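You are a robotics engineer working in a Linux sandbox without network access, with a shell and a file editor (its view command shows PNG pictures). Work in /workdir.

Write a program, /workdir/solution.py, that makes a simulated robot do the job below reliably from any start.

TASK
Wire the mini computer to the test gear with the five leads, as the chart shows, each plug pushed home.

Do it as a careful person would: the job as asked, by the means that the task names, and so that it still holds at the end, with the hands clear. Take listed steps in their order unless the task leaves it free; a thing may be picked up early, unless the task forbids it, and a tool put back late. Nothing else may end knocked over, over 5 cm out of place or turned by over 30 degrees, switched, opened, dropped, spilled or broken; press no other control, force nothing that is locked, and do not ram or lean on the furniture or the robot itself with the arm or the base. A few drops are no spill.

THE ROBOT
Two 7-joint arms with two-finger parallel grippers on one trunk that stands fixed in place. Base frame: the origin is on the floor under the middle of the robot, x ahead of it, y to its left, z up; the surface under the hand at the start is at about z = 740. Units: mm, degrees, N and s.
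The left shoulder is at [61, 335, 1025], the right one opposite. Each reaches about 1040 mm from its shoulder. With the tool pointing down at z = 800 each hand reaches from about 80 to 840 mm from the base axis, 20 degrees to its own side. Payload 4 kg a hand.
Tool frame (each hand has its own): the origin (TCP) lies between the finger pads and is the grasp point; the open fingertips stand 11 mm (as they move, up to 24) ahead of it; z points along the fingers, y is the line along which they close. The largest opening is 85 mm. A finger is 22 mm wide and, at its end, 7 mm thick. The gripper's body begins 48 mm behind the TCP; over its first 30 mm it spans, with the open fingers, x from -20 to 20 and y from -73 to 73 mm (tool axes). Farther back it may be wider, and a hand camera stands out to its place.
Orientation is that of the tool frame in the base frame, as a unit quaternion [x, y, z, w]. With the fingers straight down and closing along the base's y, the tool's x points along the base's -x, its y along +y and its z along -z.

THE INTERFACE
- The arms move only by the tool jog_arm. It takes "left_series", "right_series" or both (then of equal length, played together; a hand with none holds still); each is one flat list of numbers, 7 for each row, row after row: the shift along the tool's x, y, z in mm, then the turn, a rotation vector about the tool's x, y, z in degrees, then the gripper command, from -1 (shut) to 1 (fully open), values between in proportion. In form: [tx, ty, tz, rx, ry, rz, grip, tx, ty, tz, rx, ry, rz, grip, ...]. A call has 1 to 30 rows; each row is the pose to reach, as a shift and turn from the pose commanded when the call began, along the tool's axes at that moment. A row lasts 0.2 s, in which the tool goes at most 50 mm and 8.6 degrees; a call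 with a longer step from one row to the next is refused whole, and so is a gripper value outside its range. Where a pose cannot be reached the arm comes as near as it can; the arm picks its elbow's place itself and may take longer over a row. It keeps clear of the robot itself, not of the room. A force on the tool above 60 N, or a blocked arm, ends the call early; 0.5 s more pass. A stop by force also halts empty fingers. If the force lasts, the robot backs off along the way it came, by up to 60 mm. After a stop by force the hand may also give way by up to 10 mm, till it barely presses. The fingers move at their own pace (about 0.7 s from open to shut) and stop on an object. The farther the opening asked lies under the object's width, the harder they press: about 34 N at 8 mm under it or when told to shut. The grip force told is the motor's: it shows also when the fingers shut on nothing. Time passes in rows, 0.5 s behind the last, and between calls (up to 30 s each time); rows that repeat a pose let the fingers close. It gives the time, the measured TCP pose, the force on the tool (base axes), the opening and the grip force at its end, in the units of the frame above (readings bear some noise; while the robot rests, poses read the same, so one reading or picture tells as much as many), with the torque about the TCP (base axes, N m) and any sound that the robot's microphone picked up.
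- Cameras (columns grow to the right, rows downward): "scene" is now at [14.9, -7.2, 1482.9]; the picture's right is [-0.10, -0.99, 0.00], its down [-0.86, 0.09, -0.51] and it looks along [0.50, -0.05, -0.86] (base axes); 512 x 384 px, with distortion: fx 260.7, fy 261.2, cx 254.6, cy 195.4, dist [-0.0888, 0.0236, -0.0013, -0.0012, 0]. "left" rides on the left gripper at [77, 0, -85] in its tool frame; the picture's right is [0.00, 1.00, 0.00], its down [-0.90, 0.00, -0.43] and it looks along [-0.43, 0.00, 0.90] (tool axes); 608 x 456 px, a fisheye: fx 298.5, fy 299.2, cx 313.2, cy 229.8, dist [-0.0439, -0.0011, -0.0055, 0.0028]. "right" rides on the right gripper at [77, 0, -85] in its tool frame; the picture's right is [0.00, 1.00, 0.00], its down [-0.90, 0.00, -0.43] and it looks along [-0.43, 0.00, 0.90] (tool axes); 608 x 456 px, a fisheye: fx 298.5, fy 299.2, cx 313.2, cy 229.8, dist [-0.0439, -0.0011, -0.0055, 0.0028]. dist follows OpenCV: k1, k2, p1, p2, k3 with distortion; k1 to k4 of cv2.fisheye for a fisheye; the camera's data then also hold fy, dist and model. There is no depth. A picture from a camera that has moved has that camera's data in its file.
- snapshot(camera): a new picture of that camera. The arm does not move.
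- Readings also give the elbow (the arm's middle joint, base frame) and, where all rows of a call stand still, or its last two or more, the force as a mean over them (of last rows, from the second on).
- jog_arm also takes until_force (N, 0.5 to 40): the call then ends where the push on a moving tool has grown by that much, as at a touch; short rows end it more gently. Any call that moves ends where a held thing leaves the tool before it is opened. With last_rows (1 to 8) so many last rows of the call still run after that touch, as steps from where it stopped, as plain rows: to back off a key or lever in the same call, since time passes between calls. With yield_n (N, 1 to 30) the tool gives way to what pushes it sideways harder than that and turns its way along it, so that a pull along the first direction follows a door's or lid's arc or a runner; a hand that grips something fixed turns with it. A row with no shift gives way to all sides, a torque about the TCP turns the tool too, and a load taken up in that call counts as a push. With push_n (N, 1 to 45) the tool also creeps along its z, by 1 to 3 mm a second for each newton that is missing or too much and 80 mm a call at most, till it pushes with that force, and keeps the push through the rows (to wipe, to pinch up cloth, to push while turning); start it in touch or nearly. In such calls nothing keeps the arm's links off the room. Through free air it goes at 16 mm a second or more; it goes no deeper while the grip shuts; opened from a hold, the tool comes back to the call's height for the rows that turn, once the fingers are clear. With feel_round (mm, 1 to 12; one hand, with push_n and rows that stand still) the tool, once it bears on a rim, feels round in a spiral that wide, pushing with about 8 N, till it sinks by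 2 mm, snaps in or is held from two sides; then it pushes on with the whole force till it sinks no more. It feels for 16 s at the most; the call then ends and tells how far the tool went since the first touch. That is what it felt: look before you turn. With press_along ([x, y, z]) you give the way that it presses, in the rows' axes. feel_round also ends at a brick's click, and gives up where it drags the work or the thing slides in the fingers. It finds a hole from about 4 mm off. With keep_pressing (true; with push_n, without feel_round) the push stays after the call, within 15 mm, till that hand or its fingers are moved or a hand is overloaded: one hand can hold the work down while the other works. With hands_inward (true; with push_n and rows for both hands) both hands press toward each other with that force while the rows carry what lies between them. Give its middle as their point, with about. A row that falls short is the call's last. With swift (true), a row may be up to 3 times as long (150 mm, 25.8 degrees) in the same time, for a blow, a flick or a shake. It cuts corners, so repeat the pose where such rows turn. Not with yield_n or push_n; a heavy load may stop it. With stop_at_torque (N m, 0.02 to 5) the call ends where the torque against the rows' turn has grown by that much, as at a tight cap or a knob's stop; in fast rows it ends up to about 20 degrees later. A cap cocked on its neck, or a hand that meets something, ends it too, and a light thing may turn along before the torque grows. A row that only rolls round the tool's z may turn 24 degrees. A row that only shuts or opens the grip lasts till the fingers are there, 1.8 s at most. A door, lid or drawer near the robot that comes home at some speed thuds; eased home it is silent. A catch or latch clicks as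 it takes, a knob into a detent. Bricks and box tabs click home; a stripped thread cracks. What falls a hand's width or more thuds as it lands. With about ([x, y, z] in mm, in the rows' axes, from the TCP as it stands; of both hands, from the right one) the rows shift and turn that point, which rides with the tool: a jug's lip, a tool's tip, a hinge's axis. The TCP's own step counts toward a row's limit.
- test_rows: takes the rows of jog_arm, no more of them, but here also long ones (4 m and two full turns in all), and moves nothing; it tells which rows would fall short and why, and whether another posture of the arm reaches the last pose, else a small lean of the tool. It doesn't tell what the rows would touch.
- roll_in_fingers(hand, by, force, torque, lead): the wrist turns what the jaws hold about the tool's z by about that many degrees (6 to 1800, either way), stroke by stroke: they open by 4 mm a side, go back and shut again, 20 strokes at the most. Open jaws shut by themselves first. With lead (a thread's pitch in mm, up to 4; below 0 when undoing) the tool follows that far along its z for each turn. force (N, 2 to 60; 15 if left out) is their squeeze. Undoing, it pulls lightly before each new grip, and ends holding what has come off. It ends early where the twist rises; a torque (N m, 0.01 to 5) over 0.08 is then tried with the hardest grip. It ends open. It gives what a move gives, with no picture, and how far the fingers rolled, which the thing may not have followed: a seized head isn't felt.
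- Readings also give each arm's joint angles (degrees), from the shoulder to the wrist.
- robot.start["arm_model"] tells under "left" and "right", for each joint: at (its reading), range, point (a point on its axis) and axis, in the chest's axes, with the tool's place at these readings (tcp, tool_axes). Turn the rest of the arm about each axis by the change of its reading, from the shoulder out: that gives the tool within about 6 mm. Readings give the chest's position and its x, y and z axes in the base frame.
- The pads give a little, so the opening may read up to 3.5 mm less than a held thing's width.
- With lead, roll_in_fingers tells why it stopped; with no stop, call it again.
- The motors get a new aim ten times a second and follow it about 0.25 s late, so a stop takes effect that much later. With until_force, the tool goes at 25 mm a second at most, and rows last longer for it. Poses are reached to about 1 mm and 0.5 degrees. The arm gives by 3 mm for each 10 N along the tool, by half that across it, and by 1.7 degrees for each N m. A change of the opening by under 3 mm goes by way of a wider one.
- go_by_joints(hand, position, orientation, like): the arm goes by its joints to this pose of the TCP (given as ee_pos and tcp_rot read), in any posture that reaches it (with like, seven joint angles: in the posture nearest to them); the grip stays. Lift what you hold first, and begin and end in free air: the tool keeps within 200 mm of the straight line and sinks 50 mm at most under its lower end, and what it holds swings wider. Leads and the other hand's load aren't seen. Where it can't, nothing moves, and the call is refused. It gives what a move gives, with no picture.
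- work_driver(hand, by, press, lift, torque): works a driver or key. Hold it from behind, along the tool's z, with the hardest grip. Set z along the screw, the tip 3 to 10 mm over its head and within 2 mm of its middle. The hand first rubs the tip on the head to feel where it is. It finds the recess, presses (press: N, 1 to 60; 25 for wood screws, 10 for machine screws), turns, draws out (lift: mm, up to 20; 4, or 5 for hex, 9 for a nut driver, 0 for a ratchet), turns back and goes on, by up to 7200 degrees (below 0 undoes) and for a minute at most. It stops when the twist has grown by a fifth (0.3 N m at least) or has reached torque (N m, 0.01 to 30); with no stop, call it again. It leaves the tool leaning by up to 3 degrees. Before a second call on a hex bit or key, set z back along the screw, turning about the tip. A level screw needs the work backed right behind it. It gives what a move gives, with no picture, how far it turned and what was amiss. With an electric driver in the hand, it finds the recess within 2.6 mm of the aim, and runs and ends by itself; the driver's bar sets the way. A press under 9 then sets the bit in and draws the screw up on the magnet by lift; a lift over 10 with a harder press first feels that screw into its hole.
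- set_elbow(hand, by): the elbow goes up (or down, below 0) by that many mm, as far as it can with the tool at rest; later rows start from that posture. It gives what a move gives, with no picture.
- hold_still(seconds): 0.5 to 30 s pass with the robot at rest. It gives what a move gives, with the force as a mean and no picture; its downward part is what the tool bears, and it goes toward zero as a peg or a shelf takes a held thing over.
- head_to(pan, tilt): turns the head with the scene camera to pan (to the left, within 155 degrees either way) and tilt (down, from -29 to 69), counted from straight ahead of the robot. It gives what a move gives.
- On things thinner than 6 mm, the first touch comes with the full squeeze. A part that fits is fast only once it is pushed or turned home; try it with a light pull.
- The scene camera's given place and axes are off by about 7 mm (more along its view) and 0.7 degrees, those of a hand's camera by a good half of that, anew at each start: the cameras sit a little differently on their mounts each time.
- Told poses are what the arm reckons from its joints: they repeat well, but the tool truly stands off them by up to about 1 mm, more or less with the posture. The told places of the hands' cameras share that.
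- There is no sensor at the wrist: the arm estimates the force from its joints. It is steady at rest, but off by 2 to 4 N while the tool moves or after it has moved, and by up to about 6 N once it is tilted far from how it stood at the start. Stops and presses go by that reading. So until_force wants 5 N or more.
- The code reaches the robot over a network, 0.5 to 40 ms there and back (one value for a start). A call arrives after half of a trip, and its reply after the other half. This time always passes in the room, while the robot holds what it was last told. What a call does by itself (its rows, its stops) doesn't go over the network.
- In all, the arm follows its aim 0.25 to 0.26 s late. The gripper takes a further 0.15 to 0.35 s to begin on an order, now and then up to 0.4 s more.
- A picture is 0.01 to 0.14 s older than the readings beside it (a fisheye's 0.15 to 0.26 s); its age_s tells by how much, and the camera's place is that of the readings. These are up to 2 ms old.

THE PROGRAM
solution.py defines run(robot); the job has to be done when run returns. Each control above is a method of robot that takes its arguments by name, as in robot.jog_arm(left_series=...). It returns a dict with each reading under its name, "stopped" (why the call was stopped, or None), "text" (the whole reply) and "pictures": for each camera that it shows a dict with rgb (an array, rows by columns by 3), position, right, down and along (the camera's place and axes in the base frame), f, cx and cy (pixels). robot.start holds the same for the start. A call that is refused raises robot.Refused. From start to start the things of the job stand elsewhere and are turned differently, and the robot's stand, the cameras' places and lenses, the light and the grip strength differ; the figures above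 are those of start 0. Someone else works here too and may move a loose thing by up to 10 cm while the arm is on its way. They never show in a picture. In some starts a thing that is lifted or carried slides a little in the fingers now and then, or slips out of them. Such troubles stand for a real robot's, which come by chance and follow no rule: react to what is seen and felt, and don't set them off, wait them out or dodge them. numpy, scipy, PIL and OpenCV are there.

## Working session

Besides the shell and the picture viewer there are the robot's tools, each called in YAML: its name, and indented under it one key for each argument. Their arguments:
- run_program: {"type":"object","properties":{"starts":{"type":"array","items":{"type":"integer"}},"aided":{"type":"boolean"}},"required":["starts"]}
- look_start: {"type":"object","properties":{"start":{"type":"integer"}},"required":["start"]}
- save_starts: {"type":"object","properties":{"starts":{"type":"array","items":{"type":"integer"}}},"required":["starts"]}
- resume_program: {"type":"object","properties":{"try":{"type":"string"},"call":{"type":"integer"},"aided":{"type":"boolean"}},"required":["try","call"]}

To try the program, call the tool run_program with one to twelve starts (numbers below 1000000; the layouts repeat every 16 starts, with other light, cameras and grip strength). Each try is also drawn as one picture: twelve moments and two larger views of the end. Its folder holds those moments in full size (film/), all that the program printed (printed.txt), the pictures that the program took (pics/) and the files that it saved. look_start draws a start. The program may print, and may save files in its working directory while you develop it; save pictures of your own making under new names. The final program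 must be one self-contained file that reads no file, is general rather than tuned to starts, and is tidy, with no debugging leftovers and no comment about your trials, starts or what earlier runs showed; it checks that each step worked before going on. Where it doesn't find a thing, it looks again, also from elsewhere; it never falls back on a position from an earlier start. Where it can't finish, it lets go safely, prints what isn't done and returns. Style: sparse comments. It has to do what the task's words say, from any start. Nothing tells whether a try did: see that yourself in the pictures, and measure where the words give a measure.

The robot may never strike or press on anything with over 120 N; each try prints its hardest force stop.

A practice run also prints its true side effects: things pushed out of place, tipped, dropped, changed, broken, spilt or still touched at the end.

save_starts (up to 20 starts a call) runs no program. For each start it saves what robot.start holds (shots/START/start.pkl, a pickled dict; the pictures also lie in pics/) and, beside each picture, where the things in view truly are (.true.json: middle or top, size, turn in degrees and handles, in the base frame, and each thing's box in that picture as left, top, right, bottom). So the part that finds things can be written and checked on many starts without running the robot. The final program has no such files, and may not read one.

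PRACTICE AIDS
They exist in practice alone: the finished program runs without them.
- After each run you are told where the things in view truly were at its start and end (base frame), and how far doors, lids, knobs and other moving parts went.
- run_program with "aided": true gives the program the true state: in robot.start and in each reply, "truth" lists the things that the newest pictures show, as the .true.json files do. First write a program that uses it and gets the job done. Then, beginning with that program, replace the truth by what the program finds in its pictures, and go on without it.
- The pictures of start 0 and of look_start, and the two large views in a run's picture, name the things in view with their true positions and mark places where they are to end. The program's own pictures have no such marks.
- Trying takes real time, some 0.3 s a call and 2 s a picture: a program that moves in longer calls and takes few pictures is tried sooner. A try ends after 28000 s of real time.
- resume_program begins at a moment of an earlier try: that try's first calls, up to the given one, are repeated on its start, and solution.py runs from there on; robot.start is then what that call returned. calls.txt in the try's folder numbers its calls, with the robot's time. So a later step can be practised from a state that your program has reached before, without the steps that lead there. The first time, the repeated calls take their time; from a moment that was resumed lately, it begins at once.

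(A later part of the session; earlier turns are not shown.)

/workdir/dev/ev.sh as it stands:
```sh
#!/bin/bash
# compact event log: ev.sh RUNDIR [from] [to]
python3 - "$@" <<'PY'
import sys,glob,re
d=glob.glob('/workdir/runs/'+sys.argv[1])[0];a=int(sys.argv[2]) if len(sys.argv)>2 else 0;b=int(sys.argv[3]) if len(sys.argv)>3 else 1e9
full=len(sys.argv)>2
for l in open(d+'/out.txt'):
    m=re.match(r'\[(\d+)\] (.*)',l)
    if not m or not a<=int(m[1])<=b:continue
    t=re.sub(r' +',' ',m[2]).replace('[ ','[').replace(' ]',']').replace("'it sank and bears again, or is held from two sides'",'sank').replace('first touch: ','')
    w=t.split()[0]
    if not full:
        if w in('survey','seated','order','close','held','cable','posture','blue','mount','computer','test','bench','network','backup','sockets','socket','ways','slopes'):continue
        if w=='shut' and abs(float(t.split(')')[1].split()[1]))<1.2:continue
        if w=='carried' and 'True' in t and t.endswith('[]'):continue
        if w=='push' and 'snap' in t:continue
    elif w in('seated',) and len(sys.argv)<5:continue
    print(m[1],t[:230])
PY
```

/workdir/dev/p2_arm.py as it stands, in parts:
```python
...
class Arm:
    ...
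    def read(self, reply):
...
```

```bash
cd /workdir; cat dev/p6_plan.py dev/dbg.py dev/rec.py
```

```text
def hand_shape(opening):
    """Points on the outside of fingers, wrist and camera (tool frame)."""
    w, tip = opening / 2, finger_reach(opening)
    knuckle = 64 + 0.21 * w
    zs, ys = np.array([(-78, 45), (-66, knuckle), (-46, knuckle), (tip - 50, min(w + 36, knuckle)), (tip - 37, min(w + 31, knuckle)),
                       (tip - 33, w + 14), (tip - 15, w + 13.5), (tip, w + 8)]).T
    z = np.unique(np.r_[zs, np.arange(-78, tip, 6.0)])
    points = [np.c_[x * np.where(z < -40, 20, 11), y * np.interp(z, zs, ys), z] for x in (-1, 1) for y in (-1, 0, 1)]
    a = np.radians(np.arange(0, 360, 20))
    points += [np.c_[r * np.cos(a), r * np.sin(a), np.full(len(a), z)] for z, r in ((-78, 39), (-100, 39), (-120, 42), (-140, 48), (-180, 50))]
    points.append([(x, y, z) for x in (60, 80, 100) for y in (-24, 0, 24) for z in (-70, -90, -112)])
    return np.concatenate(points)


def clearance(row, poses, opening, spare=None):
    """Least distance of a hand at these poses from the gear, the chart and the plugs that are in."""
    solids = [(0, lo - 4, 0, 200, hi + 4, top + 1) for lo, hi, top in BOXES] + [(100, -460, 0, 400, 440, 268)]
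    for socket in row.sockets:
        if socket.plugged and socket is not spare:
            y, half = row.local(socket.p)[1], socket.kind.width / 2
            solids += [(-socket.kind.length - 2, y - half, 0, 0, y + half, SOCKET_HEIGHT + 7), (-46, y - 3, 0, 0, y + 3, SOCKET_HEIGHT + 2)]
    solids, shape = np.array(solids, float), hand_shape(opening)
    points = row.local(np.concatenate([p + shape @ R.T for p, R in poses]))
    points = points[points[:, 0] > -100, None]
    gaps = np.maximum(np.maximum(solids[:, :3] - points, points - solids[:, 3:]), 0)
    return np.linalg.norm(gaps, axis=-1).min(initial=35.0)


def pinch_pose(point, yaw, lean, width, opening):
    """Hand pose that pinches a thing at a point, with the fingertips just off the table."""
    R = tool(yaw, *lean)
    past = (point[2] - TABLE - 0.5 - 9.5 * abs(R[2, 0]) - (opening / 2 + 3) * abs(R[2, 1])) / -R[2, 2]
    return point + R[:, 2] * (min(past, 7) - finger_reach(width)), R


def wrist_side(yaw):
    return 1 if -105 < wrap(yaw - 80) < 115 else -1


def raised(pose, z):
    return np.r_[pose[0][:2], z], pose[1]


class Way:
    """How one arm takes a plug from the table to a socket."""

    LEANS = [(tilt, roll) for roll in (0, 7, -7, 13, -13) for tilt in (10, 15, 4, 19) if tilt + abs(roll) < 29]

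    def __init__(self, row, arm, plug, socket, lean, gap, entry=0):
        self.row, self.arm, self.plug, self.socket, self.lean, self.entry = row, arm, plug, socket, lean, entry
        self.opening, self.turning = plug.kind.width + 2 * gap, wrist_side(plug.yaw)
        lean = lean[0] + max(plug.pitch, -18) * (0.6 if plug.pitch < 0 else 1), lean[1]
        self.grasp = pinch_pose(plug.at([plug.kind.grip, 0, 0]), plug.yaw, lean, plug.kind.width, self.opening)
        self.landing = self.along(entry)
        self.hold(plug, *self.grasp)

    def along(self, distance):
        return self.grasp[0] + distance * frame(self.plug.yaw)[:, 0], self.grasp[1]

    def hold(self, plug, p, R):
        """Note how the plug sits in the hand; the jaws centre and square it."""
        axis = R.T @ plug.R[:, 0]
        self.held_p = (R.T @ (plug.p - p)) * [1, 0, 1]
        self.held_R = tool(0, np.degrees(np.arctan2(axis[2], -axis[0]))).T

    def held(self, p, R):
        return Plug(self.plug.kind, p + R @ self.held_p, R @ self.held_R)

    def facing(self, gap, rise=0.0):
        """Hand pose with the plug's nose that far in front of the socket."""
        R = self.row.R @ self.held_R.T
        return self.socket.p - self.row.R @ (self.plug.kind.tip + [gap, 0, -rise]) - R @ self.held_p, R

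    def carry(self, start):
        """Poses from the table to just above and before the socket, or None."""
        end = self.facing(18, rise=14)
        for z, back in ((820, 85), (830, 130), (870, 110), (940, 110)):
            def drawn_back(pose):
                return raised((pose[0] - self.row.R[:, 0] * max(0, self.row.local(pose[0])[0] + back), pose[1]), z)
            poses = [raised(start, z), drawn_back(start), drawn_back(end), raised(end, z), end]
            steps = between(poses, self.turning, 30, 15)
            if self.arm.reaches(steps) and clearance(self.row, steps, self.plug.kind.width) > 3:
                return poses
        return None

    def fits_socket(self):
        home = self.facing(-self.plug.kind.nose)
        return self.arm.reaches([home, raised(home, 940)]) and clearance(self.row, [home], self.plug.kind.width, self.socket) > 1.5

    def possible(self):
        return (self.arm.reaches([self.grasp, self.landing, raised(self.landing, 940)])
                and clearance(self.row, [self.grasp, self.landing], self.opening) > 3
                and self.fits_socket() and self.carry(self.grasp) is not None)


def seated_plug(row, socket):
    return Plug(socket.kind, socket.p - row.R[:, 0] * (socket.kind.length / 2 + 0.5), row.R)


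def blank(image, camera, plug, margin, strand=None):
    """Wipe a plug, and its cable if given, out of a camera's map."""
    scale = camera.f[0] / np.linalg.norm(plug.p - camera.pos)
    hull = cv2.convexHull(np.round(camera.project(plug.at(plug.kind.solid))).astype(np.int32))
    cv2.fillConvexPoly(image, hull, 0)
    cv2.polylines(image, [hull], True, 0, round(2 * margin * scale) + 2)
    if strand is not None:
        cv2.polylines(image, [np.round(camera.project(strand)).astype(np.int32)], False, 0, round((4 + 2 * margin) * scale) + 1)
    return image


def two_views(cameras, images, points):
    """Image values at a grid of points from the nearest camera that shows them, and from the next; NaN if there is none."""
    far = np.array([np.linalg.norm(points - c.pos, axis=-1) + 1000 * ~c.shows(points) for c in cameras])
    order = np.argsort(far, 0)
    values = [np.where(far < 1000, [c.sample(points, image) for c, image in zip(cameras, group)], np.nan) for group in images]
    return [np.take_along_axis(v, order, 0)[k] for k, v in enumerate(values)]


def crowding(row, cameras, points, plug, strand):
    """Which points of the table have something over them, other than this plug and its cable."""
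    crowded = np.zeros(points.shape[:2], bool)
    for kind in KINDS:
        sharp = [blank(c.maps[kind].copy(), c, plug, 2, strand if kind in (plug.kind, POWER) else None) for c in cameras]
        layers = [points + 3 * UP]
        sockets = [s.p for s in row.sockets if s.kind is kind and s.plugged]
        if sockets:
            # A cable sags from its socket to the table, so two views have to agree on where it is.
            near = np.min([np.linalg.norm((points - p)[..., :2], axis=-1) for p in sockets], 0)
            sag = np.interp(near, [55, 210], [SOCKET_HEIGHT - 3, 0])[..., None]
            layers += [layers[0] + share * sag * UP for share in (0.35, 0.6, 0.8, 1.0)]
        wide = [cv2.dilate(c.maps[kind], np.ones((9, 9))) for c in cameras] if sockets else [np.ones_like(sharp[0])] * len(cameras)
        for layer in layers:
            first, second = two_views(cameras, (sharp, wide), layer)
            backed = kind is not POWER or min(cameras, key=lambda c: np.linalg.norm(c.pos - plug.p)).on_table(layer)
            crowded |= (first > 0.5) & ~(second < 0.4) & backed
    return crowded & row.table(points)


def burden(camera, plug, kinds):
    """The share of a plug's length on which a cable of one of these kinds lies."""
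    kind, share = plug.kind, 0.0
    for other in kinds:
        side = kind.width / 2 + (-2 if other is POWER else 1)
        points = plug.at(grid([-kind.length / 2, side, kind.height / 2 + 1], [1, 0, 0], [0, -1, 0], kind.length, 2 * side, 1.0))
        if other is not kind:
            share = max(share, np.mean((camera.sample(points, camera.maps[other]) > 0.55).sum(1) > 1))
    return share


class Room:
    """What lies round a plug, and where the fingers can come down to slide onto it."""

    def __init__(self, row, cameras, plug):
        kind = plug.kind
        local = grid([kind.grip - 46, kind.width / 2 + 14, -kind.height / 2], [1, 0, 0], [0, -1, 0], 92, kind.width + 28, 1.0)
        crowded = crowding(row, cameras, lying(kind, plug.p, plug.yaw).at(local), plug, plug.at([kind.tail, kind.tail - [22, 0, 0]]))
        thick = cv2.morphologyEx(crowded.astype(np.uint8), cv2.MORPH_OPEN, np.ones((8, 6))) > 0
        x, beside = local[..., 0] - kind.grip, np.abs(local[..., 1]) - kind.width / 2
        self.nose_covered = (crowded & (beside < 5) & (x > 11) & (local[..., 0] < kind.tip[0])).sum() > 12
        self.entries = []
        for entry in (0, 8, -8, 16, -16, 24, -24, 32, -32):
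            for gap in (4.5, 3.0):
                lanes = (beside < gap + 8) & (beside > -2)
                swept = lanes & (x > min(0, entry) - 12) & (x < max(0, entry) + 12)
                if (crowded & lanes & (np.abs(x - entry) < 12.5)).sum() < 10 and (crowded & swept).sum() < 170 and (thick & swept).sum() < 10:
                    self.entries.append((gap, entry))
        self.entries = self.entries[:5] if burden(cameras[0], plug, KINDS) < 0.5 else []


class Survey:
    """The table as a set of pictures from above shows it."""

    STEP = 1.5

    def __init__(self, row, cameras):
        self.row, self.cameras, self.grid = row, cameras, row.top_grid(self.STEP)
        self.seated, self.loose, self.tops = {}, {}, {}
        for socket in row.sockets:
            if socket.plugged:
                plug = seated_plug(row, socket)
                self.seated[socket] = plug.fit(self.nearest(plug)[:1], (4, 3, 0.3, 0.3, 0.3, 1))
        for socket in self.seated:
            for camera in cameras:
                for kind in (socket.kind, POWER):
                    blank(camera.maps[kind], camera, seated_plug(row, socket), 3)
        for kind in KINDS:
            missing = sum(s.kind is kind and not s.plugged for s in row.sockets)
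            self.loose[kind] = find_plugs(kind, cameras, self.grid)[:missing] if missing else []
        for plug in self.plugs():
            plug.strand, plug.room = follow(plug, self.nearest(plug), 46)[0], Room(row, self.nearest(plug), plug)

    def plugs(self):
        return [plug for kind in KINDS for plug in self.loose[kind]]

    def done(self, kind):
        return all(s.plugged for s in self.row.sockets if s.kind is kind)

    def nearest(self, plug):
        return sorted(self.cameras, key=lambda c: np.linalg.norm(c.pos - plug.p) + 1000 * (not c.shows(plug.p[None])[0]))[:2]

    def top(self, kind):
        """A lead's map as seen from above."""
        if kind not in self.tops:
            points = self.grid + 2 * UP
            seen = np.nan_to_num(two_views(self.cameras, [[c.maps[kind] for c in self.cameras]], points)[0]) * self.row.table(points)
            if kind is POWER:
                # The shadows under other leads look black too.
                seen *= cv2.dilate(np.max([self.top(other) for other in KINDS[1:]], 0), np.ones((7, 7))) < 0.3
            if self.done(kind):
                seen *= sum(np.linalg.norm(points - s.p, axis=-1) for s in self.row.sockets if s.kind is kind) < LEAD_LENGTH + 70
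            self.tops[kind] = seen
        return self.tops[kind]

    def encloses(self, kind, point):
        """Whether a point lies inside the loop of a finished lead."""
        a = np.radians(np.arange(0, 360, 12))
        rays = point + np.arange(0, 400, 1.5)[:, None] * np.c_[np.cos(a), np.sin(a), 0 * a][:, None]
        x, y, _ = np.moveaxis(self.row.local(rays), -1, 0)
        ends = [self.row.local(s.p)[1] for s in self.row.sockets if s.kind is kind]
        walled = (self.read(self.top(kind), rays) > 0.4) | ((np.abs(x + 20) < 20) & (y > min(ends) - 15) & (y < max(ends) + 15))
        return walled.any(1).mean() > 0.82

    def touches(self, kind, points, reach):
        """Whether a lead shows within that many mm of these points."""
        return self.read(cv2.dilate(self.top(kind), np.ones((2 * round(reach / self.STEP) + 1,) * 2)), points).max() > 0.5

    def crossings(self, plug, socket):
        """The finished leads that a plug has to be carried over."""
        def spans(kind):
            return np.prod([self.row.local(s.p)[1] - self.row.local(socket.p)[1] for s in self.row.sockets if s.kind is kind]) < 0
        return {kind for kind in KINDS if self.done(kind) and self.encloses(kind, plug.p) != spans(kind)}

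    def read(self, image, points):
        """Values of a map on the top grid at points."""
        cells = (self.row.local(self.grid[0, 0]) - self.row.local(points))[..., :2] / self.STEP
        return ndimage.map_coordinates(image, np.moveaxis(cells, -1, 0), order=1, mode='nearest')


def hanging_strands(row, kind):
    """About where the two halves of a lead will hang once both its plugs are in."""
    ys = [np.mean(s.places) if s.p is None else row.local(s.p)[1] for s in row.sockets if s.kind is kind]
    depth, t = 40 + np.sqrt(200 ** 2 - np.ptp(ys) ** 2 / 4), np.linspace(0, 1, 45)
    return [row.at(np.c_[-depth * t, np.interp(t, [0.3, 0.6, 1], y + (np.mean(ys) - y) * np.array([0, 0.35, 1])), 0 * t]) for y in ys]


def distance(a, b):
    """Least distance, seen from above, between two sets of points."""
    return np.linalg.norm(np.atleast_2d(a)[:, None, :2] - np.atleast_2d(b)[None, :, :2], axis=-1).min()


def course(plug):
    """Points from a plug's nose along its cable."""
    return np.r_[plug.at([[x, 0, 0] for x in np.arange(plug.kind.tip[0], plug.kind.tail[0], -5)]), plug.strand]


def hindrance(row, first, plug, socket):
    """How much a finished lead of the kind first would be in the way of taking a plug to its socket."""
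    cables, way = hanging_strands(row, first), np.linspace(plug.p, socket.p, 80)
    close = np.interp(row.local(plug.p)[0], [-150, -90], [0, 1])
    crossing = [cable for cable in cables if distance(cable, course(plug)[:-8]) < 7]
    hooks = sum(distance(cable, way) < 7 for cable in crossing)
    covered = np.interp(min(distance(cable, plug.p) for cable in cables), [18, 45], [1.5, 0])
    hemmed = np.interp(min(distance(cable[:10], plug.p) for cable in cables), [45, 80], [2, 0])
    return covered + hemmed + hooks * (1 + 1.5 * close) + len(crossing) * close


def on_top(view, plug, other):
    """Above 0 where a plug and its cable lie over another's, below 0 where they lie under them."""
    points = np.array([p for p in course(plug) if distance(p, course(other)) < 4]).reshape(-1, 3)
    return float(np.sum(view.read(view.top(plug.kind) - view.top(other.kind), points))) if len(points) else 0.0


def paired(row, plugs, sockets):
    """Plugs with the sockets that they reach without a twist in the lead."""
    if len(plugs) == 2:
        left = np.cross(UP, sum(plug.strand[20] - plug.strand[34] for plug in plugs))
        plugs = sorted(plugs, key=lambda plug: plug.strand[28:35].mean(0) @ left)
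    return list(zip(plugs, sorted(sockets, key=lambda s: row.local(s.p)[1])))


class Pull:
    """Moving a lead by its cable: the places (point, heading) that the pinch goes through, and the plugs afterwards."""

    def __init__(self, worth, places, lift, plugs=()):
        self.worth, self.places, self.lift, self.plugs = worth, places, lift, plugs

    def poses(self, row, arm):
        """Side for the wrist and hand poses, or None if there is no room."""
        yaws = np.array([yaw for _, yaw in self.places])
        for turning in sorted((1, -1), key=lambda t: t != arm.turning):
            for lean in ((0, 0), (12, 0), (-12, 0), (0, 9), (0, -9), (24, 0), (-24, 0), (12, 9), (12, -9)):
                for start in sorted((wrap(yaws[0]), wrap(yaws[0] + 180)), key=lambda a: abs(wrap(a - 60 * turning))):
                    wanted = turning * (wrap(start - 90 * turning) + 90 * turning + yaws - yaws[0])
                    within = np.clip(wanted, -24, 194)
                    if within[0] != wanted[0] or np.abs(within - wanted).max() > 30:
                        continue
                    low = [pinch_pose(p, turning * yaw, lean, 4, 14) for (p, _), yaw in zip(self.places, within)]
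                    z = low[0][0][2]
                    poses = [low[0], *(raised(pose, z + self.lift) for pose in low), raised(low[-1], z + 4)]
                    if (clearance(row, low[:1], 14) > 3 and arm.reaches(poses + [raised(low[0], 940), raised(low[-1], 940)])
                            and clearance(row, between(poses, turning, 20, 10), 14) > 3):
                        return turning, poses
        return None


def pulls(view, plug, twin):
    """Ways to move a plug by its cable. The crease keeps its place on the cable, so one half of a lead
    swings about it; a lead with a loose twin can also be drawn by the crease, both plugs trailing."""
    row, kind, strand = view.row, plug.kind, plug.strand
    free = ndimage.distance_transform_edt(~crowding(row, view.cameras, view.grid, plug, strand)) * view.STEP
    margin = ndimage.distance_transform_edt(row.table(view.grid)) * view.STEP
    own, pivot = cv2.dilate(view.top(kind), np.ones((3, 3))), strand[38]
    others = [course(other)[:7] for other in view.plugs() if other is not plug]
    fixed = np.concatenate([np.full((1, 3), 1e4)] + [c for k in KINDS if view.done(k) for c in hanging_strands(row, k)])

    def openness(after):
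        body = after.at([[x, 0, 0] for x in (kind.grip - 12, kind.grip, kind.grip + 12, kind.tip[0])])
        edge = view.read(margin, body).min()
        return min(view.read(free, body).min() - kind.width / 2, 20) + 0.2 * min(edge, 60) - 100 * (edge < 14)

    options = []
    for k in range(2, 45, 2):
        p, yaw = strand[k], heading(strand[k - 2] - strand[k + 2])
        spare = min(view.read(free, p + grid([-12, 10, 0], [1, 0, 0], [0, -1, 0], 24, 20, 2.0) @ frame(yaw).T).min(), 6)
        if view.read(own, strand[k - 1:k + 2]).min() < 0.35 or spare < 1:
            continue
        for angle in (10, -10, 16, -16, 23, -23, 31, -31, 40, -40, 50, -50, 62, -62) if k < 28 else ():
            arc = np.array([pivot + (p - pivot) @ frame(angle * t).T for t in np.linspace(0, 1, 9)])
            ahead = heading(arc[-1] - pivot)
            after = lying(kind, arc[-1] + (5 * k - kind.tail[0]) * frame(ahead)[:, 0], ahead)
            swept = np.linspace(plug.p, after.p, 12)[3:]
            worth = (openness(after) + spare - 0.6 * k - 0.1 * abs(angle) - 6 * (view.read(free, arc[2:]).min() < 8)
                     - 15 * sum(distance(swept, other) < kind.width for other in others) - 20 * (distance(after.p, plug.p) < 28))
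            turned = wrap(ahead - yaw)
            options.append(Pull(worth, [(p, yaw), (arc[4], yaw + turned / 2), (arc[-1], yaw + turned)], 16 + 1.5 * k, [after]))
        if twin is None or k < 30:
            continue
        middle = (plug.at(kind.tail) + twin.at(kind.tail)) / 2 * [1, 1, 0] + p[2] * UP
        course_now = heading(middle - strand[42])
        for course_then in row.yaw + np.sign(wrap(course_now - row.yaw)) * np.array([20, 35, 50, 62, 75, 88]):
            for back in (30, 60, 90, 120, 160):
                angle, ahead = wrap(course_then - course_now), frame(course_then)[:, 0]
                places = [(middle + (p - middle) @ frame(angle * t).T - s * back * ahead, yaw + angle * t)
                          for t, s in ((0, 0), (0.5, 0.15), (0.9, 0.5), (1, 1))]
                after = [lying(kind, q.at(kind.tail) - (back + kind.tail[0]) * ahead, course_then) for q in (plug, twin)]
                track = np.concatenate([np.linspace(a[0], b[0], 12) for a, b in zip(places, places[1:])])
                worth = (min(map(openness, after)) + spare - 0.3 * abs(k - 42) - 0.03 * back - 0.05 * abs(angle) - 25 * (distance(track, fixed) < 12)
                         - 100 * (view.read(margin, np.array([places[-1][0], middle - (back + 200) * ahead])).min() < 12))
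                options.append(Pull(worth, places, 45, after))
    return options


def stretches(view, kind):
    """Points on a lead, its heading there, and whether other leads leave room for the fingers."""
    others = cv2.dilate(np.max([view.top(k) for k in KINDS if k is not kind], 0), np.ones((19, 19))) > 0.5
    smooth = cv2.GaussianBlur(view.top(kind), (0, 0), 1.2)
    slope = cv2.Sobel(smooth, -1, 0, 1) + 1j * cv2.Sobel(smooth, -1, 1, 0)
    grain = ndimage.gaussian_filter(slope ** 2, 3)
    ridge = (smooth > 0.35) & (smooth > 0.9 * cv2.dilate(smooth, np.ones((3, 3))))
    ridge &= np.abs(grain) > 0.6 * ndimage.gaussian_filter(np.abs(slope) ** 2, 3)
    return [(view.grid[cell] + 2 * UP, view.row.yaw + np.degrees(np.angle(grain[cell])) / 2 + 90, not others[cell])
            for cell in map(tuple, np.argwhere(ridge)[::5])]


def drags(view, kind):
    """Ways to draw any free stretch of a lead toward the middle of the table."""
    anchors = [s.p for s in view.row.sockets if s.kind is kind and s.plugged]
    options = []
    for (p, yaw, free), side in product(stretches(view, kind), (-60, 60)):
        near_plug = any(distance(p, plug.strand[:24]) < 8 for plug in view.loose[kind])
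        x, y, _ = view.row.local(p)
        end = view.row.at([np.clip(-160, x - 80, x + 80), np.clip(y + side, -380, 360), 2])
        if free and all((near_plug or distance(p, a) > 170) and distance(end, a) < max(200, distance(p, a)) for a in anchors):
            options.append(Pull(-20.0 if near_plug else -30.0, [(p, yaw), (end, yaw)], 40))
    return options


def swings(view, kind, covered):
    """Ways to lay a finished lead's loop aside, so that it is off the plugs of the covered lead."""
    row = view.row
    anchors = sorted((s.p - 40 * row.R[:, 0] for s in row.sockets if s.kind is kind), key=lambda p: row.local(p)[1])
    spots = [spot for spot in stretches(view, kind) if max(distance(spot[0], a) for a in anchors) < 240]
    tip = min((p for p, _, _ in spots), key=lambda p: row.local(p)[0], default=None)
    options = []
    for (p, yaw, free), angle in product(spots, (-42, -34, -26, -18, 18, 26, 34, 42)):
        if free and distance(p, tip) < 70 and row.local(p)[0] < -125:
            pivot = anchors[angle > 0] * [1, 1, 0] + p[2] * UP
            places = [(pivot + (p - pivot) @ frame(angle * t).T, yaw + 0.6 * angle * t) for t in (0, 0.5, 1)]
            corners = [*anchors, places[-1][0], pivot + (tip - pivot) @ frame(0.7 * angle).T]
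            loop = cv2.convexHull(np.array(corners, np.float32)[:, :2].copy())
            gaps = np.array([[-cv2.pointPolygonTest(loop, tuple(q[:2]), True) for q in course(plug)[:36:2]] for plug in view.plugs()])
            if gaps[[plug.kind is covered for plug in view.plugs()], :5].min() > 8:
                worth = min(gaps[:, :5].min(), 45) - (gaps < 0).sum() - 0.2 * distance(p, tip) - 0.1 * abs(angle)
                options.append(Pull(worth, places, 35))
    return options

np.set_printoptions(precision=1,suppress=True,linewidth=200)
ROUNDS=40
REC=[]
def log(*a):
    with open('out.txt','a') as f: f.write('[%d] '%(len(REC[0].log)-1)+' '.join(str(round(float(x),2)) if isinstance(x,(float,np.floating)) else str(x).replace('array','').replace('np.float64','') for x in a)+'\n')
def notes(A):
    return [l.split(';')[0].replace('the %s tool went since the '%A.side,'').split('hand): ')[-1] for l in A.reply['text'].split('\n') if not l.startswith(('left_','right_','chest','head','time_s')) and 'joints allow' not in l]
def truth(A,kind,at=None,exp=None):
    T=REC[0].log[-1][2].get('truth')
    if not T:return ''
    if isinstance(T,dict):T=T.get('things',T)
    col=dict(power='black',video='purple',net='yellow',usb='blue',sound='green')[kind.name]
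    t=[t for t in T if col in t['name'] and 'plug' in t['name']]
    if not t:return ''
    at=A.p if at is None else at
    t=min(t,key=lambda t:np.linalg.norm(np.array(t['centre'])-at));F=frame(t['yaw']+90)
    c=np.array(t['centre'])+F[:,0]*{'power':-1.1,'video':-2,'net':-2.8,'usb':-1.3,'sound':-3.6}[kind.name]
    return 'TRUE d%s %d tilt%d'%((c-at)@F,wrap(t['yaw']+90),t['tilt'])

class Recorder:
    def __init__(s, robot):
        s._r, s.start, s.Refused, s.log = robot, robot.start, robot.Refused, []
        s._add('start', {}, robot.start)
    def _add(s, name, kw, r):
        q = {k: v for k, v in r.items() if k != 'pictures'}
        q['pictures'] = {c: {a: b for a, b in p.items() if a != 'rgb'} for c, p in r.get('pictures', {}).items()}
        s.log.append((name, kw, q))
    def __getattr__(s, name):
        f = getattr(s._r, name)
        def call(**kw):
            r = f(**kw); s._add(name, kw, r); return r
        return call
    def save(s):
        import pickle
        pickle.dump(s.log, open('log.pkl', 'wb'))

def run(robot):
    rec = Recorder(robot); REC.append(rec)
    try:
        main(rec)
    finally:
        rec.save()
```

```bash
cd /workdir; dev/ev.sh 015_start6 60 135; dev/ev.sh 015_start6 444 495;  dev/ev.sh 015_start6 580 695
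```

```text
62 sockets [[531.5, 105.6], [531.5, 67.6], [531.5, 29.6], [531.5, -8.4], [531.5, -46.4], [530.0, 343.6], [531.0, 224.6], [535.3, -117.8], [534.2, -245.1], [532.6, -342.5]]
62 survey t 101.0 power(499 326 84 0.72 [(4.5, 0)]) power(456 330 85 0.70 [(4.5, 0)]) video(370 325 92 0.77 [(4.5, 0)]) video(326 322 92 0.69 [(4.5, 0)]) net(460 -28 109 0.51 [(4.5, 0)]) usb(376 -68 82 0.82 [(3.0, 8)]) usb(414 -76 67
62  order ['power', 'video', 'net', 'sound', 'usb'] 12.77
62  ways [(-10, 'computer NET', [460.0, -28.0])]
62 PLUG computer NET left [460. -28. 747.] 109
68  slopes [59. 46. 55. 58. 54. 46. 40. 36. 38.]
68  close [459.8 -28.5 746.4] 104.2 -0.12 0.84 [(4.5, 0), (3.0, 0)] False TRUE d[-0.2 0.2 2.6] 104 tilt77
73  shut (4, 0) 0 -0.2 [-5.5 -0. 20.7]
74  held [1.3 -0. 0.] 0.7 0.0 w 14.8 TRUE d[-0.1 0.5 2.5] 104 tilt77
75  carried True {} [0.5 -1.1 0.7] []
76  held [2.1 -0.2 -0.1] 0.75 0.0 w 15.2 TRUE d[-1.5 0.5 2.2] 0 tilt77
78  push 14 [7.3 -0. 2.1] [-0.6 -3.1 -0.2] ['[3.9, 0.2, 1.3]', sank]
79  push 24 [8.5 -0.1 2.4] [-22.7 5.2 7.7] []
83  push 14 [7.5 0.2 2.1] [-1.4 -0.8 1.] ['[3.0, 0.0, -0.5]', sank]
84  push 24 [8.8 0.1 2.2] [-22. 5. 5.7] []
88  push 14 [7.6 -0. 2.2] [-3.4 -0.8 -0.4] ['[5.8, 0.1, 5.1]', sank]
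89  push 24 [8.6 -0.1 2.7] [-23.2 5.1 6.2] []
90  FAILED
103 sockets [[531.5, 105.6], [531.5, 67.6], [531.5, 29.6], [531.5, -8.4], [531.5, -46.4], [530.0, 343.6], [531.0, 224.6], [535.3, -117.8], [534.2, -245.1], [532.6, -342.5]]
103 survey t 180.0 power(456 331 85 0.81 [(4.5, 0)]) power(499 326 85 0.80 [(4.5, 0)]) video(369 325 92 0.81 [(4.5, 0)]) video(326 323 93 0.76 [(4.5, 0)]) net(497 -40 66 0.63 [(4.5, 0)]) usb(377 -69 82 0.81 [(4.5, 8)]) usb(411 -74 76 
103  order ['power', 'video', 'net', 'sound', 'usb'] 13.59
103  ways [(-13, 'computer NET', [497.0, -40.0])]
103 PLUG computer NET right [497. -40. 746.] 66
108  slopes [24. 26. 24. 19. 24. 30. 41. 49. 43.]
108  close [497.6 -35.1 751.5] 42.03 -29.03 0.65 [(4.5, 0), (3.0, 0)] False TRUE d[-4.6 1.9 2.5] 44 tilt61
113  slopes [31. 32. 31. 33. 33. 38. 51. 53. 43.]
113  close [494.8 -36.7 755.3] 41.65 -29.25 0.74 [(4.5, 0), (3.0, 0)] False TRUE d[-1.5 1. -1.3] 44 tilt61
118  shut (19, 0) 0 0.2 [-4.9 -0. 21.6]
119  held [-2. 0.2 -0.4] 0.56 0.0 w 15.2 TRUE d[-2.6 1.3 -1.3] 41 tilt62
120  carried True {} [-0.6 0.1 0.5] []
121  held [-0.5 0.3 -0.1] 0.54 0.0 w 15.2 TRUE d[-2.6 -0.5 -1.4] 0 tilt91
123  push 14 [14.7 0.9 1.] [-2.5 2.3 1.7] ['[6.0, -0.1, 0.4]', 'heard: snap', sank]
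134 sockets [[531.5, 105.6], [531.5, 67.6], [531.5, 29.6], [531.5, -8.4], [531.5, -46.4], [530.0, 343.6], [531.0, 224.6], [535.3, -117.8], [534.2, -245.1], [532.6, -342.5]]
134 survey t 228.2 power(500 325 84 0.70 [(4.5, 0)]) power(456 329 85 0.66 [(4.5, 0)]) video(370 324 92 0.79 [(4.5, 0)]) video(327 321 93 0.70 [(4.5, 0)]) usb(376 -70 82 0.82 [(3.0, 0)]) usb(410 -75 77 0.75 [(4.5, -16)]) sound(522 -22
134  order ['power', 'video', 'sound', 'usb'] 6.63
134  ways []
134 PULL power left 32.84 45 [455. 107.] [291. 84.] [(([454., 250.]), 50), (([411., 255.]), 50)]
444 sockets [[531.5, 105.6], [531.5, 67.6], [531.5, 29.6], [531.5, -8.4], [531.5, -46.4], [530.0, 343.6], [531.0, 224.6], [535.3, -117.8], [534.2, -245.1], [532.6, -342.5]]
444 survey t 734.8 usb(411 -68 66 0.81 [(3.0, -24)]) usb(377 -69 81 0.79 []) sound(366 -227 67 0.88 [(4.5, -8)])
444  order ['usb', 'sound'] 2.5
444  ways [(31, 'computer SOUND', [366.0, -227.0])]
444 PLUG computer SOUND right [366. -227. 745.] 67
448  slopes [90. 64. 74. 91. 82. 57. 47. 47. 47.]
448  close [366.3 -226.6 745.] 65.43 -0.25 0.99 [(3.0, -8), (3.0, -16)] True TRUE d[-1.3 1.3 1.] 67 tilt85
454  shut (10, 0) -8 0.1 [-4.1 0. 23.1]
455  held [-0.8 -0.1 -0.1] 0.87 0.11 w 10.1 TRUE d[-1.6 1.4 0.9] 67 tilt84
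457  carried True {} [-0.3 0.1 1.1] []
458  held [-1.2 -0.1 -0.1] 0.83 0.0 w 10.1 TRUE d[-2.3 -0.1 0.7] 1 tilt84
461  push 14 [10.9 0.5 1.6] [-1.9 -0.7 -1.3] ['[6.2, 0.0, 0.6]', sank]
462  push 24 [12.9 0.9 1.8] [-21.3 -5.2 2.1] []
465  push 14 [11.7 0.5 0.7] [-3.8 0.9 -0.3] ['[8.1, -0.1, -1.8]', sank]
466  push 24 [13.4 0.9 1.] [-20.8 -3.7 2.] []
469  push 14 [12.3 0.1 0.6] [-3.3 0.1 -1.1] ['[9.1, 0.2, 4.3]', sank]
470  push 24 [16.7 0.4 0.6] [-15.8 -2.7 0.8] ['heard: snap']
481 sockets [[531.5, 105.6], [531.5, 67.6], [531.5, 29.6], [531.5, -8.4], [531.5, -46.4], [530.0, 343.6], [531.0, 224.6], [535.3, -117.8], [534.2, -245.1], [532.6, -342.5]]
481 survey t 793.8 usb(375 -67 72 0.81 [(4.5, 0)]) usb(440 -42 85 0.63 [(4.5, 0)])
481  order ['usb'] 0
481  ways [(87, 'computer USB', [440.0, -42.0]), (52, 'backup drive USB', [440.0, -42.0])]
481 PLUG backup drive USB right [440. -42. 745.] 85
485  slopes [67. 56. 63. 61. 58. 53. 49. 45. 16.]
485  close [440.6 -39.4 744.6] 85.47 0.02 0.87 [] True TRUE d[-3. 1.4 2.4] 86 tilt93
493 sockets [[531.5, 105.6], [531.5, 67.6], [531.5, 29.6], [531.5, -8.4], [531.5, -46.4], [530.0, 343.6], [531.0, 224.6], [535.3, -117.8], [534.2, -245.1], [532.6, -342.5]]
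493 survey t 809.3 usb(376 -67 72 0.81 [(4.5, 0)]) usb(441 -42 86 0.69 [(4.5, 0)])
493  order ['usb'] 0
493  ways [(116, 'computer USB', [441.0, -42.0]), (81, 'backup drive USB', [441.0, -42.0])]
493 PLUG backup drive USB right [441. -42. 745.] 86
582 sockets [[531.5, 105.6], [531.5, 67.6], [531.5, 29.6], [531.5, -8.4], [531.5, -46.4], [530.0, 343.6], [531.0, 224.6], [535.3, -117.8], [534.2, -245.1], [532.6, -342.5]]
582 survey t 963.1 usb(358 -153 79 0.77 [(4.5, 0)]) usb(423 -146 74 0.73 [(4.5, 0)])
582  order ['usb'] 0
582  ways [(75, 'computer USB', [358.0, -153.0]), (110, 'backup drive USB', [358.0, -153.0]), (85, 'computer USB', [423.0, -146.0]), (50, 'backup drive USB', [423.0, -146.0])]
582 PLUG backup drive USB right [423. -146. 744.] 74
586  slopes [66. 46. 57. 61. 52. 44. 44. 44. 22.]
586  close [422.7 -145.7 744.4] 74.13 -0.03 0.87 [] True TRUE d[-0.8 0.9 -0.4] 75 tilt90
594 sockets [[531.5, 105.6], [531.5, 67.6], [531.5, 29.6], [531.5, -8.4], [531.5, -46.4], [530.0, 343.6], [531.0, 224.6], [535.3, -117.8], [534.2, -245.1], [532.6, -342.5]]
594 survey t 978.4 usb(358 -153 79 0.78 [(4.5, 0)]) usb(423 -146 74 0.71 [(4.5, 0)])
594  order ['usb'] 0
594  ways [(74, 'computer USB', [358.0, -153.0]), (109, 'backup drive USB', [358.0, -153.0]), (116, 'computer USB', [423.0, -146.0]), (81, 'backup drive USB', [423.0, -146.0])]
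594 PLUG computer USB right [358. -153. 744.] 79
598  slopes [66. 43. 58. 62. 51. 45. 40. 45. 41.]
598  close [357.7 -152.4 744.4] 77.83 -0.06 0.86 [(4.5, 0), (3.0, 0)] False TRUE d[-1.3 1.8 -0.4] 78 tilt90
603  shut (10, 0) 0 -0.2 [-3.9 -0. 23.3]
604  held [0.2 0.1 -0.2] 0.94 0.0 w 16.8 TRUE d[-1.4 1.1 0.5] 78 tilt90
605  carried True {} [-0.9 0.5 -0.2] []
606  held [-0.7 0.1 -0.2] 0.77 0.0 w 17.2 TRUE d[-2. -0.4 -0.1] 0 tilt90
608  push 14 [12. 0.7 0.5] [-2.3 0.7 -0.7] ['[6.9, 0.3, 0.3]', 'heard: snap', sank]
619 sockets [[531.5, 105.6], [531.5, 67.6], [531.5, 29.6], [531.5, -8.4], [531.5, -46.4], [530.0, 343.6], [531.0, 224.6], [535.3, -117.8], [534.2, -245.1], [532.6, -342.5]]
619 survey t 1011.5 usb(427 -124 -22 0.87 [(4.5, 0)])
619  order ['usb'] 0
619  ways [(28, 'backup drive USB', [427.0, -124.0])]
619 PLUG backup drive USB right [427. -124. 744.] -22
623  slopes [74. 54. 61. 69. 64. 51. 50. 52. 40.]
623  close [428. -123.9 744.4] -23.27 -0.13 0.91 [] True TRUE d[-2.1 -0.5 -0.4] -24 tilt90
631 sockets [[531.5, 105.6], [531.5, 67.6], [531.5, 29.6], [531.5, -8.4], [531.5, -46.4], [530.0, 343.6], [531.0, 224.6], [535.3, -117.8], [534.2, -245.1], [532.6, -342.5]]
631 survey t 1024.3 usb(428 -124 -22 0.85 [(4.5, 0)])
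631  order ['usb'] 0
631  ways [(58, 'backup drive USB', [428.0, -124.0])]
631 PLUG backup drive USB right [428. -124. 744.] -22
635  slopes [74. 54. 63. 69. 61. 50. 50. 52. 49.]
635  close [428.2 -123.7 744.4] -23.24 -0.08 0.91 [] True TRUE d[-2.2 -0.8 -0.4] -24 tilt90
643 sockets [[531.5, 105.6], [531.5, 67.6], [531.5, 29.6], [531.5, -8.4], [531.5, -46.4], [530.0, 343.6], [531.0, 224.6], [535.3, -117.8], [534.2, -245.1], [532.6, -342.5]]
643 survey t 1036.7 usb(427 -123 -22 0.82 [(4.5, 0)])
643  order ['usb'] 0
643  ways []
643 PULL usb right 35.2 19.0 [397. -111.] [356. -136.] [(([369., -166.]), -67)]
646  cable 0.73 [0.4 0.9 -0.]
651  pinched 3.1
652  drawn True {'until_force': 8} 3.1 [-1.1 0.9 -0.4] []
663 sockets [[531.5, 105.6], [531.5, 67.6], [531.5, 29.6], [531.5, -8.4], [531.5, -46.4], [530.0, 343.6], [531.0, 224.6], [535.3, -117.8], [534.2, -245.1], [532.6, -342.5]]
663 survey t 1071.7 usb(371 -167 -68 0.83 [(4.5, 0)])
663  order ['usb'] 0
663  ways [(28, 'backup drive USB', [371.0, -167.0])]
663 PLUG backup drive USB right [371. -167. 744.] -68
670  slopes [67. 44. 59. 64. 54. 46. 42. 45. 22.]
670  close [370.4 -166.7 744.3] -67.55 -0.06 0.9 [(4.5, 0), (3.0, 0)] False TRUE d[-0.6 -1.8 -0.3] -68 tilt90
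676  shut (10, 0) 0 0.2 [-2.8 -0. 23.6]
677  held [0.9 -0.1 -0.2] 0.92 0.0 w 17.2 TRUE d[0.4 -1.7 0.2] -68 tilt90
678  carried True {} [-0.9 0.9 -0.5] []
679  held [0.1 0.1 -0.2] 0.8 0.0 w 17.2 TRUE d[-1. -0.3 0.3] -1 tilt90
681  push 14 [8.8 0.3 0.5] [-2.1 0.9 -1.2] ['[6.7, 0.5, 0.3]', 'heard: snap', sank]
692 sockets [[531.5, 105.6], [531.5, 67.6], [531.5, 29.6], [531.5, -8.4], [531.5, -46.4], [530.0, 343.6], [531.0, 224.6], [535.3, -117.8], [534.2, -245.1], [532.6, -342.5]]
692 survey t 1119.6 
```

```bash
cd /workdir; dev/ev.sh 015_start7 360 432; dev/ev.sh 015_start7 548 580; cat dev/pv.py dev/tv.py
```

```text
366 sockets [[480.5, 106.5], [480.5, 68.5], [480.5, 30.5], [480.5, -7.5], [480.5, -45.5], [479.9, 343.6], [479.4, 224.7], [481.5, -120.4], [481.5, -246.1], [481.5, -343.5]]
366 survey t 603.7 usb(246 -123 94 0.69 [(4.5, 0)]) usb(296 -99 85 0.54 [(4.5, 8)]) sound(417 -168 111 0.84 [(4.5, 0)]) sound(330 -210 137 0.77 [(4.5, 0)])
366  order ['sound', 'usb'] 0.0
366  ways [(63, 'computer SOUND', [417.0, -168.0]), (3, 'test speaker INPUT', [417.0, -168.0])]
366 PLUG test speaker INPUT right [417. -168. 745.] 111
370  slopes [84. 44. 68. 72. 59. 49. 47. 50. 46.]
370  close [417.1 -167. 744.8] 112.19 0.06 0.98 [(4.5, 0), (3.0, 0)] False TRUE d[0.5 -0.4 0.2] 112 tilt90
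375  shut (10, -7) 0 -0.5 [-3.6 0. 24.6]
376  held [-0.5 0. -0.] 1.0 0.0 w 9.5 TRUE d[0.4 -0.6 0.2] 112 tilt90
377  carried True {} [0.6 0.1 1.3] []
378  held [-0.3 -0. -0.1] 0.79 0.0 w 9.5 TRUE d[-0.6 0.8 -0.1] 0 tilt90
380  push 14 [18.8 3.1 4.8] [0.9 0.1 2.4] ['[9.9, 2.9, 4.7]', 'the held thing left the tool']
381  push 24 [22.1 2.6 5.2] [-21.2 -1.6 10.2] []
382  FAILED
393 sockets [[480.5, 106.5], [480.5, 68.5], [480.5, 30.5], [480.5, -7.5], [480.5, -45.5], [479.9, 343.6], [479.4, 224.7], [481.5, -120.4], [481.5, -246.1], [481.5, -343.5]]
393 survey t 659.0 usb(246 -123 93 0.70 [(4.5, 0)]) usb(296 -100 84 0.48 [(4.5, 8)]) sound(347 -235 103 0.65 [(4.5, 0)]) sound(472 -347 -3 0.61 [(4.5, 0)])
393  order ['sound', 'usb'] 0.0
393  ways []
393 PULL sound right 35.2 19.0 [440. -345.] [417. -344.] [(([414., -312.]), 95)]
395  cable 0.84 [-0.1 -1. -0.]
400  pinched 1.6
401  drawn True {} 1.6 [0.4 -1.3 3.4] []
413 sockets [[480.5, 106.5], [480.5, 68.5], [480.5, 30.5], [480.5, -7.5], [480.5, -45.5], [479.9, 343.6], [479.4, 224.7], [481.5, -120.4], [481.5, -246.1], [481.5, -343.5]]
413 survey t 689.4 usb(246 -124 94 0.71 [(4.5, 0)]) usb(295 -101 84 0.44 [(3.0, 8)]) sound(354 -308 97 0.91 [(4.5, 0)]) sound(430 -320 55 0.87 [(4.5, 0)])
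413  order ['sound', 'usb'] 0.0
413  ways [(63, 'computer SOUND', [430.0, -320.0]), (3, 'test speaker INPUT', [430.0, -320.0])]
413 PLUG test speaker INPUT right [430. -320. 745.] 55
416  close [430.7 -320.2 745.] 54.79 -0.03 0.99 [(4.5, 0), (3.0, 0)] False TRUE d[1.1 0.6 0.] 55 tilt90
422  shut (15, -7) 0 -0.8 [-3.7 -0. 26.6]
423  held [-0.8 -0.1 -0.1] 0.97 0.0 w 9.2 TRUE d[1. 0.5 0.] 54 tilt90
424  carried True {} [-0.1 -0.4 -0.2] []
425  held [-0.7 -0.1 -0.1] 0.62 0.0 w 9.2 TRUE d[-1. 1.7 -0.2] -1 tilt90
427  push 14 [10.3 -0.4 0.3] [-1.1 0.8 -0.2] ['the held thing left the tool']
428  push 24 [22.6 -0.4 0.5] [-9.4 -0.5 3.8] []
429  FAILED
550 sockets [[480.5, 106.5], [480.5, 68.5], [480.5, 30.5], [480.5, -7.5], [480.5, -45.5], [479.9, 343.6], [479.4, 224.7], [481.5, -120.4], [481.5, -246.1], [481.7, -342.9]]
550 survey t 890.6 sound(352 -298 83 0.89 [(4.5, 0)]) sound(417 -312 46 0.88 [(4.5, 0)])
550  order ['sound'] 0
550  ways [(107, 'computer SOUND', [417.0, -312.0]), (22, 'test speaker INPUT', [417.0, -312.0])]
550 PLUG test speaker INPUT right [417. -312. 745.] 46
555  slopes [91. 50. 74. 79. 64. 49. 45. 48. 47.]
555  close [418. -312.6 744.9] 45.59 0.04 0.99 [(4.5, 0), (3.0, 0)] False TRUE d[1.1 0.4 0.1] 46 tilt90
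560  shut (10, 0) 0 0.1 [-4. 0. 23.1]
561  held [-0.8 -0. -0.1] 0.91 0.0 w 10.1 TRUE d[0.9 1.2 0.1] 46 tilt90
562  carried True {} [1. -0.8 1.3] []
563  held [-0.3 -0.1 -0.1] 0.79 0.0 w 10.1 TRUE d[-0.5 1.9 0.5] 0 tilt90
565  push 14 [15.5 -0.7 0.1] [0.6 -0.7 -0.4] ['[6.9, -0.1, 0.1]', 'heard: snap', sank]
577 sockets [[480.5, 106.5], [480.5, 68.5], [480.5, 30.5], [480.5, -7.5], [480.5, -45.5], [479.9, 343.6], [479.4, 224.7], [481.5, -120.4], [481.5, -246.1], [481.7, -342.9]]
577 survey t 937.0 sound(351 -293 76 0.89 [(4.5, 0)])
577  order ['sound'] 0
577  ways [(72, 'computer SOUND', [351.0, -293.0])]
577 PLUG computer SOUND right [351. -293. 745.] 76
579  close [351.4 -292.5 745.] 76.22 -0.02 0.99 [(4.5, 0), (3.0, 0)] False TRUE d[0.9 0.5 0.] 76 tilt90
from lib import *
ims=[]
for arg in sys.argv[1:]:
  name,calls=arg.split(':');r=Run(name)
  for call in map(int,calls.split(',')):
    i=r.snaps(call,1)[0];im=cv2.imread(r.files[i]);cv2.putText(im,'%s %d'%(name,i),(2,14),0,.5,(0,0,255),1);ims.append(im)
mont(ims,min(3,len(ims)),'/workdir/view/b.png')
from lib import *
ims=[]
for arg in sys.argv[1:]:
  name,calls=arg.split(':');r=Run(name)
  for call in map(int,calls.split(',')): ims.append(topview(r,call))
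mont(ims,2,'/workdir/view/a.png')
```

```bash
cd /workdir; cat > dev/t40.py <<'E'
import glob,re,collections,sys
st=collections.defaultdict(list)
for d in sorted(sum([glob.glob('/workdir/runs/%s_*'%r) for r in sys.argv[1:]],[])):
    try: L=open(d+'/out.txt').read().split('\n')
    except: continue
    cur=None
    for l in L:
        if ' PLUG ' in l or ' PULL ' in l or 'survey t' in l:
            if cur and 'lean' in cur: st[(cur['kind'],cur['lean'])].append((cur.get('res','-'),cur['dw'],d.split('/')[-1],cur['call']))
            cur=None
        if ' PLUG ' in l:
            k='sound' if ('SOUND' in l or 'INPUT' in l) else 'power' if('POWER' in l or 'MINI' in l) else 'video' if 'VIDEO' in l else 'usb' if 'USB' in l else 'net'
            cur=dict(kind=k,call=l.split(']')[0][1:],n=0)
        if cur is None: continue
        m=re.search(r'shut \((.*?)\) (\S+) (\S+)',l)
        if m: cur['lean']=m[1];cur['dw']=float(m[3])
        if ' push ' in l:
            cur['n']+=1
            cur['res']='ok%d'%cur['n'] if 'snap' in l else 'fail'
        if 'FAILED' in l: cur['res']='F'+str(cur['n'])
for k in sorted(st):
    v=st[k];print(k,len(v),collections.Counter(x[0] for x in v).most_common(),[x for x in v if x[0]!='ok1'][:6])
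E
python3 dev/t40.py 012 013 014 015
```

```text
('net', '10, -13') 2 [('ok1', 1), ('ok2', 1)] [('ok2', 0.7, '014_start4', '178')]
('net', '10, -7') 5 [('ok1', 4), ('F6', 1)] [('F6', 0.2, '014_start6', '59')]
('net', '10, 0') 46 [('ok1', 39), ('-', 2), ('F0', 1), ('F6', 1), ('F3', 1), ('ok2', 1), ('ok4', 1)] [('-', -2.2, '013_start2', '516'), ('-', -1.9, '013_start2', '534'), ('F0', -0.3, '013_start4', '220'), ('F6', -0.2, '014_start6', '96'), ('F3', 0.2, '014_start6', '136'), ('ok2', -0.1, '014_start8', '239')]
('net', '15, -13') 1 [('ok3', 1)] [('ok3', 0.9, '014_start10', '179')]
('net', '15, 7') 1 [('ok1', 1)] []
('net', '19, 0') 2 [('ok1', 2)] []
('net', '4, -13') 3 [('ok1', 3)] []
('net', '4, 0') 5 [('ok1', 4), ('F6', 1)] [('F6', -0.2, '015_start6', '62')]
('power', '10, 0') 50 [('ok1', 49), ('-', 1)] [('-', -0.2, '015_start5', '36')]
('power', '10, 7') 3 [('ok1', 3)] []
('power', '15, 0') 1 [('ok1', 1)] []
('power', '19, -7') 1 [('ok1', 1)] []
('power', '19, 0') 2 [('ok1', 2)] []
('power', '4, -13') 1 [('ok1', 1)] []
('power', '4, -7') 1 [('ok1', 1)] []
('power', '4, 0') 1 [('ok1', 1)] []
('power', '4, 7') 2 [('ok1', 1), ('F0', 1)] [('F0', -0.1, '015_start3', '104')]
('sound', '10, -13') 3 [('-', 2), ('ok1', 1)] [('-', -10.0, '015_start1', '36'), ('-', -10.0, '015_start1', '56')]
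('sound', '10, -7') 3 [('ok1', 2), ('F2', 1)] [('F2', -0.5, '015_start7', '366')]
('sound', '10, 0') 51 [('ok1', 45), ('ok2', 2), ('ok3', 1), ('F6', 1), ('ok4', 1), ('ok6', 1)] [('ok3', -0.1, '013_start2', '85'), ('F6', -0.1, '014_start2', '261'), ('ok4', -0.1, '014_start2', '297'), ('ok2', -0.1, '014_start4', '104'), ('ok2', -0.1, '015_start5', '92'), ('ok6', 0.1, '015_start6', '444')]
('sound', '15, -7') 3 [('ok1', 2), ('F2', 1)] [('F2', -0.8, '015_start7', '413')]
('sound', '15, 0') 2 [('ok1', 2)] []
('sound', '4, 0') 2 [('ok1', 2)] []
('usb', '10, 0') 55 [('ok1', 53), ('-', 2)] [('-', -14.1, '014_start11', '264'), ('-', -0.3, '015_start5', '357')]
('usb', '10, 7') 3 [('ok1', 3)] []
('usb', '4, 0') 4 [('ok1', 4)] []
('video', '10, 0') 30 [('ok1', 30)] []
('video', '15, 0') 25 [('ok1', 25)] []
('video', '15, 7') 1 [('ok1', 1)] []
('video', '19, 0') 4 [('ok1', 4)] []
```

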